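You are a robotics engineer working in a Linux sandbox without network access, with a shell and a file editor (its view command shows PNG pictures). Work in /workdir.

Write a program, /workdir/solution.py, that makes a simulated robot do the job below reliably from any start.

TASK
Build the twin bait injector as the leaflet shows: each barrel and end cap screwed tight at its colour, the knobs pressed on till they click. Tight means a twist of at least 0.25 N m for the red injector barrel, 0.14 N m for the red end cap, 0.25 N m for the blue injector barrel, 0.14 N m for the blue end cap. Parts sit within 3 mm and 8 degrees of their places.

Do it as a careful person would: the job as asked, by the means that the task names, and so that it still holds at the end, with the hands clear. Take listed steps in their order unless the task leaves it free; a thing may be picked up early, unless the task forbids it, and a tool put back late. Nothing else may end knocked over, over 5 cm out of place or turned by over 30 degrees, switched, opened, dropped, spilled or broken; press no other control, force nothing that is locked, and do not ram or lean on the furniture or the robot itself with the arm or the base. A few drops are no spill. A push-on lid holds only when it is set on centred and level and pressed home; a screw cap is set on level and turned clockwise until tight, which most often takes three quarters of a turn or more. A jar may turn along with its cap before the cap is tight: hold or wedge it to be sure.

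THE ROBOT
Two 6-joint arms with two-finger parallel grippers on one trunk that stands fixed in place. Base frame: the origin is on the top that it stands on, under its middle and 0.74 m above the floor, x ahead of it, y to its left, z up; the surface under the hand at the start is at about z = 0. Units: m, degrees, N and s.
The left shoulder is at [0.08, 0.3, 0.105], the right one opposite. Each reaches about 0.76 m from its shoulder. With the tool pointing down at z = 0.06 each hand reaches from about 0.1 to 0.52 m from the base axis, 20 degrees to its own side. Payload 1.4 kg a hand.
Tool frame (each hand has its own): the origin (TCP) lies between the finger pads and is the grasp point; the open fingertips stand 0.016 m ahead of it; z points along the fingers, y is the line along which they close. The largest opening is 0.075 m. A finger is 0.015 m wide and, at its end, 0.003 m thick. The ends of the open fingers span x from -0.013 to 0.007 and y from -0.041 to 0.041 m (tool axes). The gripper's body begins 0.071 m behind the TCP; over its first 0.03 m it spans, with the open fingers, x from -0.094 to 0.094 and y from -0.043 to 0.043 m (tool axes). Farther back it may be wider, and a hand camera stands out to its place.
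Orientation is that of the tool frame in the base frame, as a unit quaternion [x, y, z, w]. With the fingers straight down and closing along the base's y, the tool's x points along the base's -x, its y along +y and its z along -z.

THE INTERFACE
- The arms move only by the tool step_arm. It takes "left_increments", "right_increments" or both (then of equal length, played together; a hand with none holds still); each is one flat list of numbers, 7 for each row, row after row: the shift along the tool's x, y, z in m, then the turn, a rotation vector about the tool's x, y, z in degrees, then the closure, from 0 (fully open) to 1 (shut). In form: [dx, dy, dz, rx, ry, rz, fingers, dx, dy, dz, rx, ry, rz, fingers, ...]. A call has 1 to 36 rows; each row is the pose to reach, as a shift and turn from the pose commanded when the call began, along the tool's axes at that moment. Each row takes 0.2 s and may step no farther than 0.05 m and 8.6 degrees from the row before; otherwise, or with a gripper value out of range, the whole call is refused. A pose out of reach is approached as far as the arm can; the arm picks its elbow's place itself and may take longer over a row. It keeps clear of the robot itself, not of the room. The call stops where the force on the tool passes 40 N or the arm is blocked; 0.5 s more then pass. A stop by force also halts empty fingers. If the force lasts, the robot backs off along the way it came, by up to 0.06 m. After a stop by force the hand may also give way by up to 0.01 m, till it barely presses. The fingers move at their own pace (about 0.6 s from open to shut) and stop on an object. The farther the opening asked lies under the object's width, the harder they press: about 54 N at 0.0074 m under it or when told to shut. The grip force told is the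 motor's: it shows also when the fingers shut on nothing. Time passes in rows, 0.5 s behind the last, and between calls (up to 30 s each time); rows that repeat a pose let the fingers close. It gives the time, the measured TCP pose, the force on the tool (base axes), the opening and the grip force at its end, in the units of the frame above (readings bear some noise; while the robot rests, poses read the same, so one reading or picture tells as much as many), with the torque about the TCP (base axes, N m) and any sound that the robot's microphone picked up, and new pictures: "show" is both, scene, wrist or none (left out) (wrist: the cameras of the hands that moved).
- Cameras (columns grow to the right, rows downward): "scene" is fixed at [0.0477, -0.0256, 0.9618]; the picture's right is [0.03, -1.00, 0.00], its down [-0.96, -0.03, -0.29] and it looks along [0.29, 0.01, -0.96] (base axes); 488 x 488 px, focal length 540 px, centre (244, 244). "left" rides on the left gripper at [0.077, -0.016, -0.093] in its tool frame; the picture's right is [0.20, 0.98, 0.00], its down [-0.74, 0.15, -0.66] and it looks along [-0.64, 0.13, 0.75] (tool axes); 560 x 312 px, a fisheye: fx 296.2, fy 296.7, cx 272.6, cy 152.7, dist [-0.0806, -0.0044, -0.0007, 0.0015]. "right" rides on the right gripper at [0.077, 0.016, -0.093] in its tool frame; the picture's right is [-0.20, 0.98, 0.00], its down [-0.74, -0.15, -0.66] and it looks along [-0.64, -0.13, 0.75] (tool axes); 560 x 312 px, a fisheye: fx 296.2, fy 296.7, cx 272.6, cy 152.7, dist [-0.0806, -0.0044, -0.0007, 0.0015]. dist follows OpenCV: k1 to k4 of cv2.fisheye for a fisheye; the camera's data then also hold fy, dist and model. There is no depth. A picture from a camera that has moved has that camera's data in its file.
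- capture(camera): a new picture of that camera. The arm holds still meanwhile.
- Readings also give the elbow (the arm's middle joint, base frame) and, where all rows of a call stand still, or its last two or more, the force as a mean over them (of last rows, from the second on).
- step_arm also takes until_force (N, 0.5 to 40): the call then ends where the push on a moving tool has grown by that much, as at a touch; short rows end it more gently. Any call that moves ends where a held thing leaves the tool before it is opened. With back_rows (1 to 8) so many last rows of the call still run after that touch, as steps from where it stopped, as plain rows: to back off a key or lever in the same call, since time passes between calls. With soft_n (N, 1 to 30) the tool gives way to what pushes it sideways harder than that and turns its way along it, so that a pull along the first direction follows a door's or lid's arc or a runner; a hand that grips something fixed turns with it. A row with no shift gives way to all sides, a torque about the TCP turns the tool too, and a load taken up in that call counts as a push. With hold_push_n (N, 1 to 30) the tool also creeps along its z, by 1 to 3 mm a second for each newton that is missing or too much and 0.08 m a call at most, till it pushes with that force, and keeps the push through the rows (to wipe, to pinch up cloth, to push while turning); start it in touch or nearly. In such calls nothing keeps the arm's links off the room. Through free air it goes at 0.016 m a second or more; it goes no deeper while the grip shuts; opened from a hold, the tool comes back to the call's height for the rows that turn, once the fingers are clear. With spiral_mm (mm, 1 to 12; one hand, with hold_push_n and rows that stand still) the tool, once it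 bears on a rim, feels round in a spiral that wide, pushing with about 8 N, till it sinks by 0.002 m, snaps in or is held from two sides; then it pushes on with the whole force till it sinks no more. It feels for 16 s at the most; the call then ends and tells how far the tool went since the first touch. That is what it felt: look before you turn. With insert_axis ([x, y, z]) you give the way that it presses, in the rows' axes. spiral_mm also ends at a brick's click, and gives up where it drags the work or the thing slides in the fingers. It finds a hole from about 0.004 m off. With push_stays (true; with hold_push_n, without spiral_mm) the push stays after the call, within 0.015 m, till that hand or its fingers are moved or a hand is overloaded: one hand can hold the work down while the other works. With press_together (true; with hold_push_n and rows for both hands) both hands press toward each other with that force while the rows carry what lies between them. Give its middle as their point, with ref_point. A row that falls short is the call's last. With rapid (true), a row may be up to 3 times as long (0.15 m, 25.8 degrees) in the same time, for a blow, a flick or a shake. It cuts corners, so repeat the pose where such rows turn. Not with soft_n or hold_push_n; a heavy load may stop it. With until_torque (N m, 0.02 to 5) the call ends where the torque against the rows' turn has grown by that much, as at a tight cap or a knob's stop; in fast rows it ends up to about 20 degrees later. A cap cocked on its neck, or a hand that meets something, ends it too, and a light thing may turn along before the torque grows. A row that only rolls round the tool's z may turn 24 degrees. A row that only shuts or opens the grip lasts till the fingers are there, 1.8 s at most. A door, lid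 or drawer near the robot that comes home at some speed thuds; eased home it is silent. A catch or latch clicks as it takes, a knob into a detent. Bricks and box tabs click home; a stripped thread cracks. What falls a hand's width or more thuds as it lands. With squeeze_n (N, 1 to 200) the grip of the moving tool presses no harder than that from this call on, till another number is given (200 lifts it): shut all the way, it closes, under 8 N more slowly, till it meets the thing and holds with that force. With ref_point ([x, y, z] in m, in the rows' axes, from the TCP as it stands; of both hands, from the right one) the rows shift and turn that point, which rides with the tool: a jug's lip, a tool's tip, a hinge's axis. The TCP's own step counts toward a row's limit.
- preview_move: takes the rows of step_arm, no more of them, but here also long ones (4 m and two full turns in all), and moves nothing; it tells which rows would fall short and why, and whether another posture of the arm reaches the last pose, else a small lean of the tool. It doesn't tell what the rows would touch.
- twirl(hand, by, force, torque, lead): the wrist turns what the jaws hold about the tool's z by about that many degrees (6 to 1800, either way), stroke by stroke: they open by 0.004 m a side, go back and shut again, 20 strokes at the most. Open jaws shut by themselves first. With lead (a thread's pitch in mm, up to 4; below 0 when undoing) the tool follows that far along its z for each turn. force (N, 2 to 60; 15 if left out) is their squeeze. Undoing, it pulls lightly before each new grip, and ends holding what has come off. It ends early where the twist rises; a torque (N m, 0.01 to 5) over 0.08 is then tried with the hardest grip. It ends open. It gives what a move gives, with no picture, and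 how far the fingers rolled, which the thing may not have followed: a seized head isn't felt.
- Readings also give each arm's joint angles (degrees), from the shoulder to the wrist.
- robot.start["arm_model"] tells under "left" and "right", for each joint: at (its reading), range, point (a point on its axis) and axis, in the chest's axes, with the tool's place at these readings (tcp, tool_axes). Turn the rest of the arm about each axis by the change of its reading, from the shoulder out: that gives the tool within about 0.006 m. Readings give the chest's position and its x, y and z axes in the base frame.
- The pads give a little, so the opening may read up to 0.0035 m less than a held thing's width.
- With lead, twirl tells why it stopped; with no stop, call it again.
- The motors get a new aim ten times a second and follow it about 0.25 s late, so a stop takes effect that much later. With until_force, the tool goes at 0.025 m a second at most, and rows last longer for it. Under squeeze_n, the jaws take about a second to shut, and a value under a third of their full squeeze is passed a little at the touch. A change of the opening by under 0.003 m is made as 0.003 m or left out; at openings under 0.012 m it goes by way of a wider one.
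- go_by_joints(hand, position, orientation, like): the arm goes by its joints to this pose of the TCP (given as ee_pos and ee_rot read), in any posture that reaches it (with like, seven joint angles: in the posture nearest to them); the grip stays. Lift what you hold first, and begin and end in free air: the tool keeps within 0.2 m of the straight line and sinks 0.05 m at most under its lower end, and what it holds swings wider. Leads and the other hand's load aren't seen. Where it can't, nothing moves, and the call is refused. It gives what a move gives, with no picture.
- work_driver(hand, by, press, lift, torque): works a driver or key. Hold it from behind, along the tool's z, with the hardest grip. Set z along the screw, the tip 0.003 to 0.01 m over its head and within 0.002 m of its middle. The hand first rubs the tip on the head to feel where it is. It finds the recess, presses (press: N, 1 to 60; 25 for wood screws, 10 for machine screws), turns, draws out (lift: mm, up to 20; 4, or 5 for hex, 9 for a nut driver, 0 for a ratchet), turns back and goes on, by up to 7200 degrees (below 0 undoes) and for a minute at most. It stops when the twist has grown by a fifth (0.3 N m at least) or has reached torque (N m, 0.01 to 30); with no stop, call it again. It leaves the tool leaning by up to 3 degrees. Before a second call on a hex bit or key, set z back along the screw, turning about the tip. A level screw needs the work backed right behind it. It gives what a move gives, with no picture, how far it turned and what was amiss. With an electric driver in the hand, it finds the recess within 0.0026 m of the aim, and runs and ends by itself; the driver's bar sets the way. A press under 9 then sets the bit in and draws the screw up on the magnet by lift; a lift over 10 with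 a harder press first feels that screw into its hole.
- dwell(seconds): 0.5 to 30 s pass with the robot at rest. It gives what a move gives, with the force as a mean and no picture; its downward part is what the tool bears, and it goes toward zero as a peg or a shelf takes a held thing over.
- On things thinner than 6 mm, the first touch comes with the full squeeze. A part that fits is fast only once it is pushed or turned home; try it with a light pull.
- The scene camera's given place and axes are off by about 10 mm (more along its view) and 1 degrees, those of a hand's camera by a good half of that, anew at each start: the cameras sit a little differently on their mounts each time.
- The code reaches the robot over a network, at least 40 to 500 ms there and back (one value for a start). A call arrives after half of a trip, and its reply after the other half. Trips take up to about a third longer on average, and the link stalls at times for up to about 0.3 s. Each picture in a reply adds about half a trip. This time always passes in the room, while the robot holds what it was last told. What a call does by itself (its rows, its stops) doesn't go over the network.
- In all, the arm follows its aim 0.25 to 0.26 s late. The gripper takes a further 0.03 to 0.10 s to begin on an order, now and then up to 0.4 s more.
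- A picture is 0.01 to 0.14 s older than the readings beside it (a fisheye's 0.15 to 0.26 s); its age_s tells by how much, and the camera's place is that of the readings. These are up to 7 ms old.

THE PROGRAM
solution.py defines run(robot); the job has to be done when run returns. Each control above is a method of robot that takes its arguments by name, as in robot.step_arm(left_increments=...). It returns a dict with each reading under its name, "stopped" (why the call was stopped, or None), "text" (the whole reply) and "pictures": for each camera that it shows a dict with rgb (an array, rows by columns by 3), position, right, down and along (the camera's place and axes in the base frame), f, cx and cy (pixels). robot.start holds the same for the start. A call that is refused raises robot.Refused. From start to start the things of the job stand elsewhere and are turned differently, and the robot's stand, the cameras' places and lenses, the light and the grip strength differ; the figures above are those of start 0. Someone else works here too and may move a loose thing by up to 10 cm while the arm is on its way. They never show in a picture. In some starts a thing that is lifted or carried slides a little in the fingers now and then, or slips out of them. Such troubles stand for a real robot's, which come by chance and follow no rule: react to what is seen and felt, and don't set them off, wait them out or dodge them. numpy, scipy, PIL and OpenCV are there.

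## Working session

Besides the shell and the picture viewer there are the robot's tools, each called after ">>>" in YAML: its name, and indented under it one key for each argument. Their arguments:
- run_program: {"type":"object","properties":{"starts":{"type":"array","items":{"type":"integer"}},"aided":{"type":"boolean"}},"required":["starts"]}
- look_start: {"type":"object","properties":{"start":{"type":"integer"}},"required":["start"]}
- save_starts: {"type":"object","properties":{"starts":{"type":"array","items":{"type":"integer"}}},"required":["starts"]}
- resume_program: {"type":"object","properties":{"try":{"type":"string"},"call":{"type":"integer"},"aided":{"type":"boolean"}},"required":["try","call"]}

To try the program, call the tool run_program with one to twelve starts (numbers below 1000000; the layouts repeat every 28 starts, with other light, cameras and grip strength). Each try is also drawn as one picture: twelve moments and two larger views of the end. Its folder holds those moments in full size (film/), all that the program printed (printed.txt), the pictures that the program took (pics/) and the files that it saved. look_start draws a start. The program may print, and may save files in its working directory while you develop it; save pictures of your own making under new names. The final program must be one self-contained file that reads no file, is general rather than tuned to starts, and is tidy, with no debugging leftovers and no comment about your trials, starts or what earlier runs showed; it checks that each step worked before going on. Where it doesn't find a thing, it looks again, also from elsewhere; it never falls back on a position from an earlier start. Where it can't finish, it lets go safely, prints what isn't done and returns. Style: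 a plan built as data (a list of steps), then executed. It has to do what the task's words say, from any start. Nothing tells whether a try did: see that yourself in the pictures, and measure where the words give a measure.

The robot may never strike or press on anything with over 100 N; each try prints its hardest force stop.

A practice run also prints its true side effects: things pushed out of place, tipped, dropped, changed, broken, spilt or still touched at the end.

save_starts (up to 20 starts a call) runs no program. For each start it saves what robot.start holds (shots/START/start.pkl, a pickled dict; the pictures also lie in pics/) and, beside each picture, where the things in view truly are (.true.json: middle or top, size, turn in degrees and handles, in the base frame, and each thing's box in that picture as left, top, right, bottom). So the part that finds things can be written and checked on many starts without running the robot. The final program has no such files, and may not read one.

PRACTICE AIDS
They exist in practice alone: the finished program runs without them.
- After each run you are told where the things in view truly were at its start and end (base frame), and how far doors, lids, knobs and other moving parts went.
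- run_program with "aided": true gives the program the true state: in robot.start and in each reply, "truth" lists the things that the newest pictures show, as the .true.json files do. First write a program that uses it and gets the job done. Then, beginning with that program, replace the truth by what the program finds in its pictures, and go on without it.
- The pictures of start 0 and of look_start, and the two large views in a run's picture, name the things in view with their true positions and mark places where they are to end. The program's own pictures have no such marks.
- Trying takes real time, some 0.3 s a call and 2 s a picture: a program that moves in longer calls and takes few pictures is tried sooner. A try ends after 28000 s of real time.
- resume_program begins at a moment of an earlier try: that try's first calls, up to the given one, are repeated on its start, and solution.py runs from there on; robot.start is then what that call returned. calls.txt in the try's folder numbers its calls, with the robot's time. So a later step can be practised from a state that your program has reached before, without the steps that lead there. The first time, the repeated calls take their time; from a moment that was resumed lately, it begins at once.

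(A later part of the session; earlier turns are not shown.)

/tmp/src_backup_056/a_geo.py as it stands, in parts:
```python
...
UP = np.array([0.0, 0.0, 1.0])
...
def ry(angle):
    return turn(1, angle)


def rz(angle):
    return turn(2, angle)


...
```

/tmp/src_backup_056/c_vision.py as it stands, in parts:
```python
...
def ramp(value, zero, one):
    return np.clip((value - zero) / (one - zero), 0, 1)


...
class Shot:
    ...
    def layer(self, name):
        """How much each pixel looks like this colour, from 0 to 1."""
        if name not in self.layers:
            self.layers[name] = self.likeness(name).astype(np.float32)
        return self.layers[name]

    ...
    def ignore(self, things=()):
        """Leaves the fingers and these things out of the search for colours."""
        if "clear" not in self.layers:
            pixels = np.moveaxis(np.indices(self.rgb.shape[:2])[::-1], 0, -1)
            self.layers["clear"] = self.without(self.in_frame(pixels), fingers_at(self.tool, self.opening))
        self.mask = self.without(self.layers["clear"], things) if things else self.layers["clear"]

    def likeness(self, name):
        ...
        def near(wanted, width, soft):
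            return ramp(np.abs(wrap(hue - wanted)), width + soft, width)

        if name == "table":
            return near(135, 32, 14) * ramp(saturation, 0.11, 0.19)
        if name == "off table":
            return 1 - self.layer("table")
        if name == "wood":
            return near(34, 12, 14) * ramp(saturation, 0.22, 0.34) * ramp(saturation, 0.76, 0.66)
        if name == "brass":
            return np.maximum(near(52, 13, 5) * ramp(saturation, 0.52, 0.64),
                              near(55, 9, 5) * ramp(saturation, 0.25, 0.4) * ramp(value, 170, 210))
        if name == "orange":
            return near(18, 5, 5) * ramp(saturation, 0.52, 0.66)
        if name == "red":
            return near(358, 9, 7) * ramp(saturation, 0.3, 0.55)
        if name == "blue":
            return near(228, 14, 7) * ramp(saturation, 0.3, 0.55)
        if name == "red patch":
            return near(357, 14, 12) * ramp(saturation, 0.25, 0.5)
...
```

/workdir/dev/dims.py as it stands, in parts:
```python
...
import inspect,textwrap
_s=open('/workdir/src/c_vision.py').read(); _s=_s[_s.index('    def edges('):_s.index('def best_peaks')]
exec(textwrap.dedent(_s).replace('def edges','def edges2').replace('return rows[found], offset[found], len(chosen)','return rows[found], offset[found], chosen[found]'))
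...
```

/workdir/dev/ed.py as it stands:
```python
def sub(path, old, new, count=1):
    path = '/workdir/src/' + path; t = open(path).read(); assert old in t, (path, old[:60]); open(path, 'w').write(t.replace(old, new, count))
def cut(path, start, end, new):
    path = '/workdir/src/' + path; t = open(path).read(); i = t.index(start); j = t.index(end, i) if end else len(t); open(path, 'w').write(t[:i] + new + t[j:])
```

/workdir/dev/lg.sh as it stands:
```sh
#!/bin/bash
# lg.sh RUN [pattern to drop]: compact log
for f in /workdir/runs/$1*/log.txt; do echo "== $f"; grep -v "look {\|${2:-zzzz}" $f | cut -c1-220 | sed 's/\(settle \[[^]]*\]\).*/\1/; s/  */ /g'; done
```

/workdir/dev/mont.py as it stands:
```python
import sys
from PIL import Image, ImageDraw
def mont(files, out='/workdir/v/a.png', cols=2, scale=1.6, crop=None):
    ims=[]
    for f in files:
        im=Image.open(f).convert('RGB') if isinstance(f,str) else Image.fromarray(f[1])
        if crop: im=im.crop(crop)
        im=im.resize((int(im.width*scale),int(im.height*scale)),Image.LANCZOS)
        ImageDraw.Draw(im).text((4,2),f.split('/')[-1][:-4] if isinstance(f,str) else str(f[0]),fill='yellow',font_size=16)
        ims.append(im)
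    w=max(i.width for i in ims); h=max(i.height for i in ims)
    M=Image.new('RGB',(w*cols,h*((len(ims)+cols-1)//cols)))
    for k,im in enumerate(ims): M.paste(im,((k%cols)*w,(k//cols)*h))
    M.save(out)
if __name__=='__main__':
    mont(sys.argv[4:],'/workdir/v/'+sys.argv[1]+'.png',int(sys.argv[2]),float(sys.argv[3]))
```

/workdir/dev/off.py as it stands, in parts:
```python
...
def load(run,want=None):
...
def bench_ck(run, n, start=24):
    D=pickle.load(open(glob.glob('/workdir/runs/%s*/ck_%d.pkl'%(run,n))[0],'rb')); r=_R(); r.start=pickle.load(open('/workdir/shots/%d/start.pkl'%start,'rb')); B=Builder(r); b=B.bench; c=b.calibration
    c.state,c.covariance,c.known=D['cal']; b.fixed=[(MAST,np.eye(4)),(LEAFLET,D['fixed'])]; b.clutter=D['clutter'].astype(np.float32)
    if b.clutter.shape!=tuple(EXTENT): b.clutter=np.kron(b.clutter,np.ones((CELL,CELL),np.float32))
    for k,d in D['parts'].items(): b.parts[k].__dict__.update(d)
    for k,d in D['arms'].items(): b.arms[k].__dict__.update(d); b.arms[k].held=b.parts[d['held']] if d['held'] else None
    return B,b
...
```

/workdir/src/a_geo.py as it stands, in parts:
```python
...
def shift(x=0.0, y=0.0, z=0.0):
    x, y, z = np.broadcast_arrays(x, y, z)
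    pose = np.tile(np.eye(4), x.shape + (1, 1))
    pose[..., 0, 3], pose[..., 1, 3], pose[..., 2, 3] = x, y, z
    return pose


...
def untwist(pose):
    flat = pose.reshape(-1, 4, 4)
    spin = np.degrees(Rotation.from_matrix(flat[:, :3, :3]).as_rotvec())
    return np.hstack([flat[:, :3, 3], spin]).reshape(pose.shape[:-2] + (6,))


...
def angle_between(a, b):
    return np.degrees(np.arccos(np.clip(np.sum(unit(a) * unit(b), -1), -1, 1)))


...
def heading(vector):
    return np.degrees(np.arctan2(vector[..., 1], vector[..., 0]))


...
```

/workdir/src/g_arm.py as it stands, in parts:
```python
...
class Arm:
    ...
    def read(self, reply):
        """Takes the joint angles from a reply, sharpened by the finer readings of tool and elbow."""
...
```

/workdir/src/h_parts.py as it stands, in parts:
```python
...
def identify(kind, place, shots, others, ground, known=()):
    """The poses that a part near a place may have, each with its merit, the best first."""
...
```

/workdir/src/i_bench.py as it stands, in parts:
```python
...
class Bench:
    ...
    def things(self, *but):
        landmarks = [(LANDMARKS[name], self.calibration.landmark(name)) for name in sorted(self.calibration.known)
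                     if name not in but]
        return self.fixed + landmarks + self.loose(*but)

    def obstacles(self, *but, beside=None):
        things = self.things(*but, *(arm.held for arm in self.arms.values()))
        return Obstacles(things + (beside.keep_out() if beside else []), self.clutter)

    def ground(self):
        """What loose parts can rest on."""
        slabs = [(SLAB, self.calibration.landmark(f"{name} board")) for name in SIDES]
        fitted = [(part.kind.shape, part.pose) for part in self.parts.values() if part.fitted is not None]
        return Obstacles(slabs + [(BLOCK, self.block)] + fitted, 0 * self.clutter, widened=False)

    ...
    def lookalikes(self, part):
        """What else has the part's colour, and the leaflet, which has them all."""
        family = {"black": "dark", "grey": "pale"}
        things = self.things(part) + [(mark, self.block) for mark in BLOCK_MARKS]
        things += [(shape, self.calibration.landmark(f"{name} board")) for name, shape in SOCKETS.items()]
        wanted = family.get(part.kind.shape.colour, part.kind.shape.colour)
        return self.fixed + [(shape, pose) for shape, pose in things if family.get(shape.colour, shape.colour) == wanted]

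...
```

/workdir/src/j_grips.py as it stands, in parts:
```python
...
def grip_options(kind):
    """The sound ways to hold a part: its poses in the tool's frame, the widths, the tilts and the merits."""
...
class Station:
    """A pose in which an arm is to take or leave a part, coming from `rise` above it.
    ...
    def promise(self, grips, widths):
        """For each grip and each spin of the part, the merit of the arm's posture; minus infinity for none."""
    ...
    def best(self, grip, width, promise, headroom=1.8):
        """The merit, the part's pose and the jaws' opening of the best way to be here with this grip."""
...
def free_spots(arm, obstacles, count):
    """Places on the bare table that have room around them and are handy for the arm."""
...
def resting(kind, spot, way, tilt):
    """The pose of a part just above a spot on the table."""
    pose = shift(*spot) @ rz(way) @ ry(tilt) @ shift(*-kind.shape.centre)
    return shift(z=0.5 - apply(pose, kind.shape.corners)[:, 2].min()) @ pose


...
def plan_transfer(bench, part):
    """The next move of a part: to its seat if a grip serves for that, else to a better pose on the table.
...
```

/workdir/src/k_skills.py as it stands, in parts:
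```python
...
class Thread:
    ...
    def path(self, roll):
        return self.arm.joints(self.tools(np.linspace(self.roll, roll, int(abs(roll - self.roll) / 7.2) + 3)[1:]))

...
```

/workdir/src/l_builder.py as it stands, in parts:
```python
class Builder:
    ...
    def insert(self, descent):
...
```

View /workdir/v/a.png

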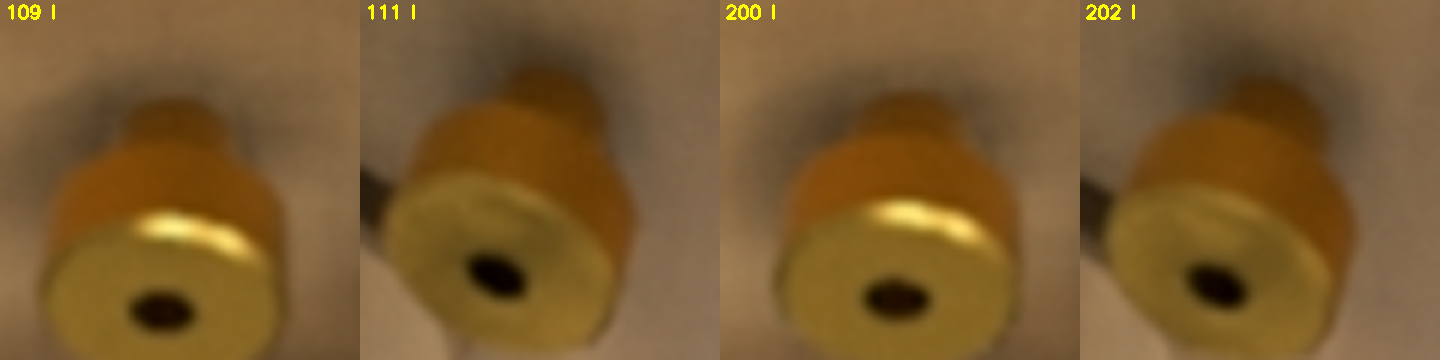

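```bash
cd /workdir; python3 - <<'E'
import sys; sys.path.insert(0,'dev')
from ed import *
sub('c_vision.py','''            return np.maximum(near(52, 13, 5) * ramp(saturation, 0.52, 0.64),
                              near(55, 9, 5) * ramp(saturation, 0.25, 0.4) * ramp(value, 170, 210))''','''            return np.max([near(52, 13, 5) * ramp(saturation, 0.52, 0.64), near(35, 8, 4) * ramp(saturation, 0.74, 0.82),
                           near(55, 9, 5) * ramp(saturation, 0.25, 0.4) * ramp(value, 170, 210)], 0)''')
E
cat > dev/t1.py <<'E'
exec(open('/workdir/dev/off.py').read())
B,b=bench_ck('057_start4',107,4); cal,S,D=load('057_start4',lambda n:n in (109,111,200,202)); p=b.parts['insert at red']
for s in S: s.ignore(b.lookalikes(p))
for sh in (S[:2],S[2:]):
    for m,pose in identify(p.kind,p.centre,sh,b.things(p),b.ground(),[p.pose])[:4]: print(round(m,2),pose[:3,3],angle_between(pose[:3,2],UP).round())
ims=[]
for r,ns in (('057_start4',(109,111)),('057_start1',(62,64,93,95)),('057_start6',(12,16,20)),('057_start7',(12,16,20))):
    _,S,_=load(r,lambda n:n in ns or n+1 in ns)
    for s in S[:2]: ims.append(np.hstack([np.clip(s.rgb,0,255),np.dstack([s.layer('brass')*255]*3)]).astype(np.uint8))
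cv2.imwrite('v/a.png',cv2.resize(np.vstack([np.hstack(ims[i:i+2]) for i in range(0,8,2)])[...,::-1],None,fx=.65,fy=.65,interpolation=cv2.INTER_AREA))
E
python3 dev/t1.py
```

```text
0.74 [350.64 140.15  12.12] 3.0
0.42 [345.36 141.7   32.66] 137.0
0.42 [359.32 135.76  15.84] 42.0
0.4 [349.4  128.78  25.31] 101.0
0.75 [350.03 141.24  12.12] 2.0
0.47 [344.41 137.86  35.4 ] 145.0
0.46 [360.11 138.54  15.84] 45.0
0.42 [340.13 144.25  26.85] 106.0
```

View /workdir/v/a.png

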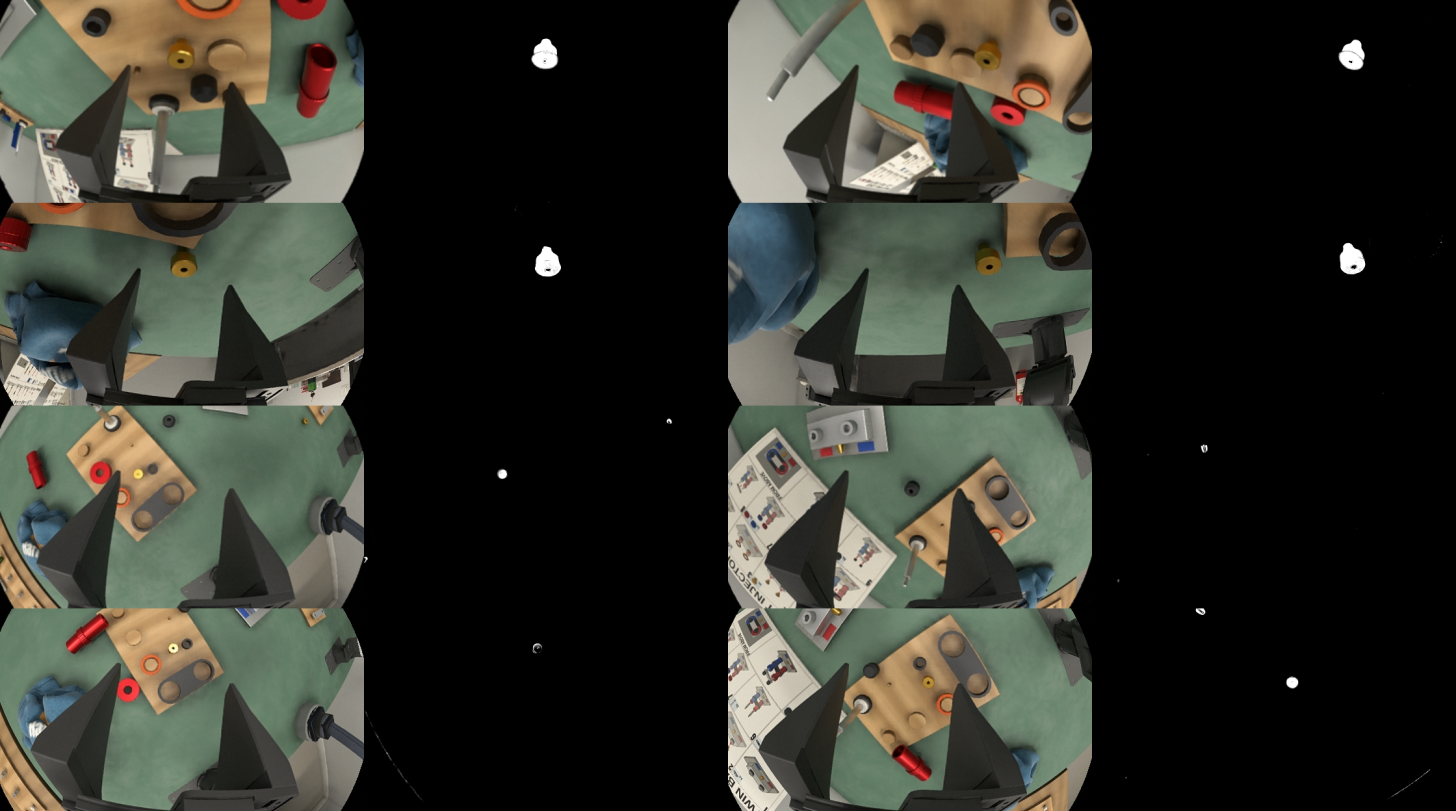

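```bash
cd /workdir; dev/lg.sh 057_start1 'settle|look' | awk '$1>=182 && $1<=420' | cut -c1-190; sed -n 185,199p runs/057_start1/calls.txt | cut -c1-260
```

```text
 182 494 55 CHECKPOINT 182 fit ring at blue
 182 494 55 STEP fit red barrel
 187 508 56 inspect red barrel 2 0.78 0.49 [513.41 332.09 21.3 ] 93.52 82.39
 187 508 57 plan red barrel left -4.94 False [334. 178. 0.5] [ 44.67 0. 36.5 -0. -120. -0. ]
 189 516 57 take red barrel 0.76 [-0.48 0.05 -0.28] [ 0.49 0.53 -0.45]
 191 523 57 settle [0.95 1.29 2.7 ]
 192 527 57 settle [0.48 0.08 2.78]
 193 530 57 settle [-0.07 0.94 0.91]
 194 532 57 gripped 31.6 28.8 32.7 [ 0.84 0. -0.79 0. -0.02 0. ]
 196 536 57 held 0.82 [ 0.06 -0.34 -0.93 0.09 0.6 0.01]
 197 540 57 TROUBLE fit red barrel Slip('stopped in row 8 (left hand): the held thing left the tool; the commanded pose is now the measured one') 
 245 650 65 STEP fit red barrel
 249 665 66 inspect red barrel 2 0.82 0.55 [477.85 345.06 21.48] 93.82 76.58
 249 665 77 plan red barrel left -11.1 False [303.95 147.95 19.72] [ 74.36 0. -7.02 0. -80. 0. ]
 251 679 77 take red barrel 0.82 [-0.62 0.14 -0.05] [ 0.12 -0.36 -0.08]
 253 686 77 settle [ 0.42 -1.38 0.78]
 254 690 77 settle [ 0.13 -0.44 -0.47]
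 255 692 77 gripped 31.9 29.2 32.7 [-0.33 0. 0.3 0. -0.12 0. ]
 257 695 77 held 0.79 [ 3.77 -0.96 -1.34 -0.57 -3.24 0.09]
 260 703 78 held 0.78 [ 0.78 0.24 0.38 0.02 -0.12 -0. ]
 268 724 79 inspect red barrel 2 0.87 0.63 [303.47 150.87 23.15] 94.37 44.78
 268 724 81 plan red barrel left -10.13 False [303.95 147.95 19.72] [ 56.63 0. 15.9 -0. -100. -0. ]
 270 732 82 take red barrel 0.75 [-0.74 0.71 -0.32] [-0.98 0.4 -0.43]
 272 739 82 settle [-0.05 0.26 -1.93]
 273 742 82 settle [-0.07 0.29 -0.53]
 274 744 82 gripped 31.6 30.6 32.7 [-0.45 0. -0.14 0. -0.08 0. ]
 276 748 82 held 0.72 [ 1.89 -0.45 -0.05 -0.14 -1.73 0.02]
 279 752 82 held 0.77 [-0.03 0.54 0.33 0.02 -0.11 0.02]
 287 774 83 inspect red barrel 2 0.87 0.63 [306.49 149.41 22.68] 94.36 45.31
 287 774 86 plan red barrel left -10.16 False [364.05 147.95 19.72] [-18.8 0. 2.6 0. 80. 0. ]
 289 783 86 take red barrel 0.87 [-0.46 0.4 -0.49] [ 0.07 -0.23 -0.69]
 291 790 87 settle [ 0.14 -1.07 -1.87]
 292 793 87 settle [ 0.82 -0.2 -0.63]
 293 796 87 gripped 31.6 30.0 32.7 [0.72 0. 0.05 0. 0.16 0. ]
 295 799 87 held 0.77 [ 0.05 0. 0.04 -0.2 0.91 -0.05]
 298 806 87 held 0.78 [ 0.15 0.35 -0.15 0.2 0.26 0.02]
 306 828 88 inspect red barrel 2 0.76 0.52 [366.12 145.91 21.99] 93.62 134.41
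 306 828 89 plan red barrel left -5.95 False [218. 478. 0.5] [-46.19 0. 38.69 0. 125. 0. ]
 308 835 90 take red barrel 0.74 [0.41 0.43 0.33] [-0.29 0.34 0.26]
 310 842 90 settle [-0.49 -0.3 -1.64]
 311 845 90 settle [ 0.51 0.08 -1.76]
 312 848 90 settle [ 0.49 0.65 -1.61]
 313 852 90 settle [-0.03 0.46 -0.24]
 314 854 90 gripped 32.2 29.2 32.7 [ 0.45 0. -0.26 0. -0.16 0. ]
 316 858 90 held 0.85 [ 0.68 0.06 -0.97 -0.09 -0.62 -0.01]
 319 868 90 held 0.71 [-1.44 -0.2 0.88 0.04 0.16 0.01]
 327 890 91 inspect red barrel 2 0.84 0.53 [216.59 476.4 0.19] 0.29 -115.25
 327 890 92 plan red barrel left 1.48 True [226.02 76.63 40.6 ] [ -4. 0. 60. 0. 180. 0.]
 329 895 92 take red barrel 0.87 [ 0. -0. -0.] [ 0.23 -0.4 0.05]
 331 902 92 settle [-1.46 -0.3 0.6 ]
 332 906 92 settle [-0.7 -0.38 0.02]
 333 908 92 gripped 31.9 29.0 32.7 [ 0.63 0. -0.02 0. 0.07 0. ]
 335 911 93 held 0.85 [ 0.8 0.28 0.39 0.28 -0.6 0.02]
 341 928 95 held 0.78 [-0.69 -0.18 -0.52 -0.01 0.14 0.02]
 342 932 95 settle [-1.02 0.28 0.08]
 344 937 95 settle [-0.17 0.1 -0.14]
 346 937 95 held 0.79 [ 0.1 0.5 0.37 0.05 -0.08 0.01]
 347 942 95 settle [-1.47 -0.24 -0.34]
 348 946 95 settle [ 0.12 -0.39 -0.66]
 349 948 95 dipped 11 -5.55 [-0.72 0.17 -0.07 -0.1 0.89 -0.11]
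 350 950 95 lowered 2.44 [-0.47 0.21 0.02 -0.04 -0.28 0. ]
 354 957 95 check red barrel 0.84 [ 0.15 -0.1 5.36 0.18 -0.41 -0.01] ('T', [235, 76, 85], 0)
 355 963 95 CHECKPOINT 355 fit red barrel
 355 963 95 STEP screw red barrel
 355 963 96 screw red barrel left -117.0 117.0 0.0
 361 979 96 settle [ 0.24 -0.04 0.93]
 364 990 96 stroke True 114.66 231.66 [-0.95 0.66 0.91 -0.67 -0.13 -0. ]
 371 1014 96 stroke True 114.54 463.2 [-0.91 0.59 2.53 -0.43 -0.22 -0. ]
 378 1037 96 stroke True 114.8 695.0 [-0.96 0.72 1.97 -0.6 -0.04 -0. ]
 385 1060 96 stroke True 114.81 926.81 [-0.69 0.83 2.63 -0.46 -0.21 -0. ]
 390 1075 96 settle [-0.24 0.12 0.31]
 393 1085 97 stroke False 39.56 1083.37 [-0.69 0.19 0.8 -0.42 -0.88 -0. ]
 398 1095 97 settle [0.37 0.45 0.71]
 400 1098 97 tighten 1.2 1.06 -0.12 [0.19, -0.02, 0.27] 
 401 1100 97 tighten 1.8 1.33 0.57 [0.06, 0.02, 0.27] 
 402 1102 97 tighten 2.4 0.94 2.92 [0.08, 0.06, 0.24] 
 403 1103 97 tighten 2.4 0.21 6.38 [0.05, 0.01, 0.06] 
 404 1105 97 tighten 2.4 1.17 8.3 [0.02, 0.02, 0.29] 
 405 1106 97 tighten 2.4 1.69 9.35 [0.06, 0.07, 0.4] 
 406 1108 97 tighten 2.4 1.92 10.12 [0.01, 0.12, 0.46] 
 407 1110 97 tighten 2.4 1.82 11.01 [0.03, 0.11, 0.5] 
 412 1116 97 check red barrel 0.9 [ 0.19 0.16 0.72 0.36 -0.33 0.01] ('T', [235, 76, 80], 0)
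 412 1116 97 CHECKPOINT 412 screw red barrel
 412 1116 97 STEP fit blue barrel
 418 1133 99 inspect blue barrel 2 0.88 0.6 [ 450.19 -356.68 21.47] 93.37 160.38
 418 1133 99 plan blue barrel right -5.58 False [ 322. -446. 0.5] [-46.19 0. 38.69 0. 125. 0. ]
 420 1140 100 take blue barrel 0.76 [0.08 0.22 0.03] [-0.37 0.49 0.24]
185 502.1 s capture
186 507.7 s step_arm
187 508.2 s capture
188 516.2 s step_arm
189 516.7 s capture
190 519.8 s step_arm
191 523.2 s step_arm
192 526.6 s step_arm
193 530.0 s step_arm
194 532.2 s step_arm
195 535.5 s step_arm
196 536.0 s capture
197 540.2 s step_arm
198 541.6 s step_arm
199 543.2 s step_arm
```

```bash
cd /workdir; cat > dev/t1.py <<'E'
exec(open('/workdir/dev/off.py').read())
B,b=bench_ck('057_start1',355,1); p=b.parts['red barrel']; p.fitted=None; K=p.kind
def show(tr): print(tr.arm.name,round(tr.merit,2),tr.sink.pose[:3,3],angle_between(tr.sink.pose[:3,2],UP).round(),heading(tr.sink.pose[:3,2]).round(),untwist(tr.grip))
ob=b.obstacles(p); a=b.arms['left']; print(free_spots(a,ob,3))
grips,widths,tilts,merits=grip_options(K)
for pos,hd in (((477.85,345.06,21.48),76.58),((303.47,150.87,23.15),44.78),((366.12,145.91,21.99),134.4)):
    p.pose=shift(*pos)@rz(hd)@ry(94)
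    t0=time.time(); show(plan_transfer(b,p)); print(time.time()-t0)
    src=Station(a,K,p.pose,ob); fh=src.promise(grips,widths)
    for t in (-65,-60,-55,-50,-45,-40,40,45,50,55,60,65):
        k=np.flatnonzero(tilts==t); k=k[np.argmax((merits+fh.max(1))[k])]
        print('  ',t,round(merits[k],1),round(fh[k].max(),1),round(src.best(grips[k],widths[k],fh[k])[0],1),[round(S.best(grips[k],widths[k],S.promise(grips[k][None],widths[k][None])[0])[0],1) for S in (Station(a,K,resting(K,sp,0,0),ob) for sp in free_spots(a,ob,3))]) if np.isfinite(fh[k].max()) else 0
h=ob.maps[0][::2,::2]; cv2.imwrite('v/a.png',cv2.applyColorMap(np.uint8(np.clip(h*2.5,0,255))[::-1,::-1],cv2.COLORMAP_TURBO))
E
python3 dev/t1.py
```

```text
[array([334., 178.]), array([350.,  86.]), array([218., 478.])]
left -11.09 [303.95 147.95  19.72] 90.0 45.0 [ 74.36   0.    -7.02   0.   -80.     0.  ]
6.523243188858032
   55 0.9 -2.6 -inf [-inf, -inf, -inf]
   60 2.5 -1.0 -inf [np.float64(-1.5), np.float64(-1.5), np.float64(-1.9)]
   65 2.3 -0.8 -inf [-inf, -inf, -inf]
left -10.12 [303.95 147.95  19.72] 90.0 45.0 [  56.63    0.     15.9    -0.   -100.     -0.  ]
3.366093873977661
   -65 1.4 -2.8 -2.8 [-inf, -inf, -inf]
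   55 2.5 -2.3 -inf [np.float64(-1.3), np.float64(-1.3), np.float64(-1.6)]
   60 2.5 -0.7 -inf [np.float64(-1.5), np.float64(-1.5), np.float64(-1.8)]
   65 2.5 -0.6 -inf [-inf, -inf, -inf]
left -5.96 [218.  478.    0.5] 0.0 0.0 [-46.19   0.    38.69   0.   125.     0.  ]
0.7811651229858398
   -65 1.5 -0.5 -0.5 [-inf, -inf, -inf]
   -60 1.6 -0.6 -0.6 [-inf, np.float64(-2.5), np.float64(-1.7)]
   -55 1.7 -0.8 -1.1 [-inf, np.float64(-1.7), np.float64(-1.5)]
   -50 1.7 -1.0 -6.0 [np.float64(-2.4), np.float64(-1.4), np.float64(-1.3)]
   -45 0.7 -1.1 -inf [-inf, -inf, -inf]
```

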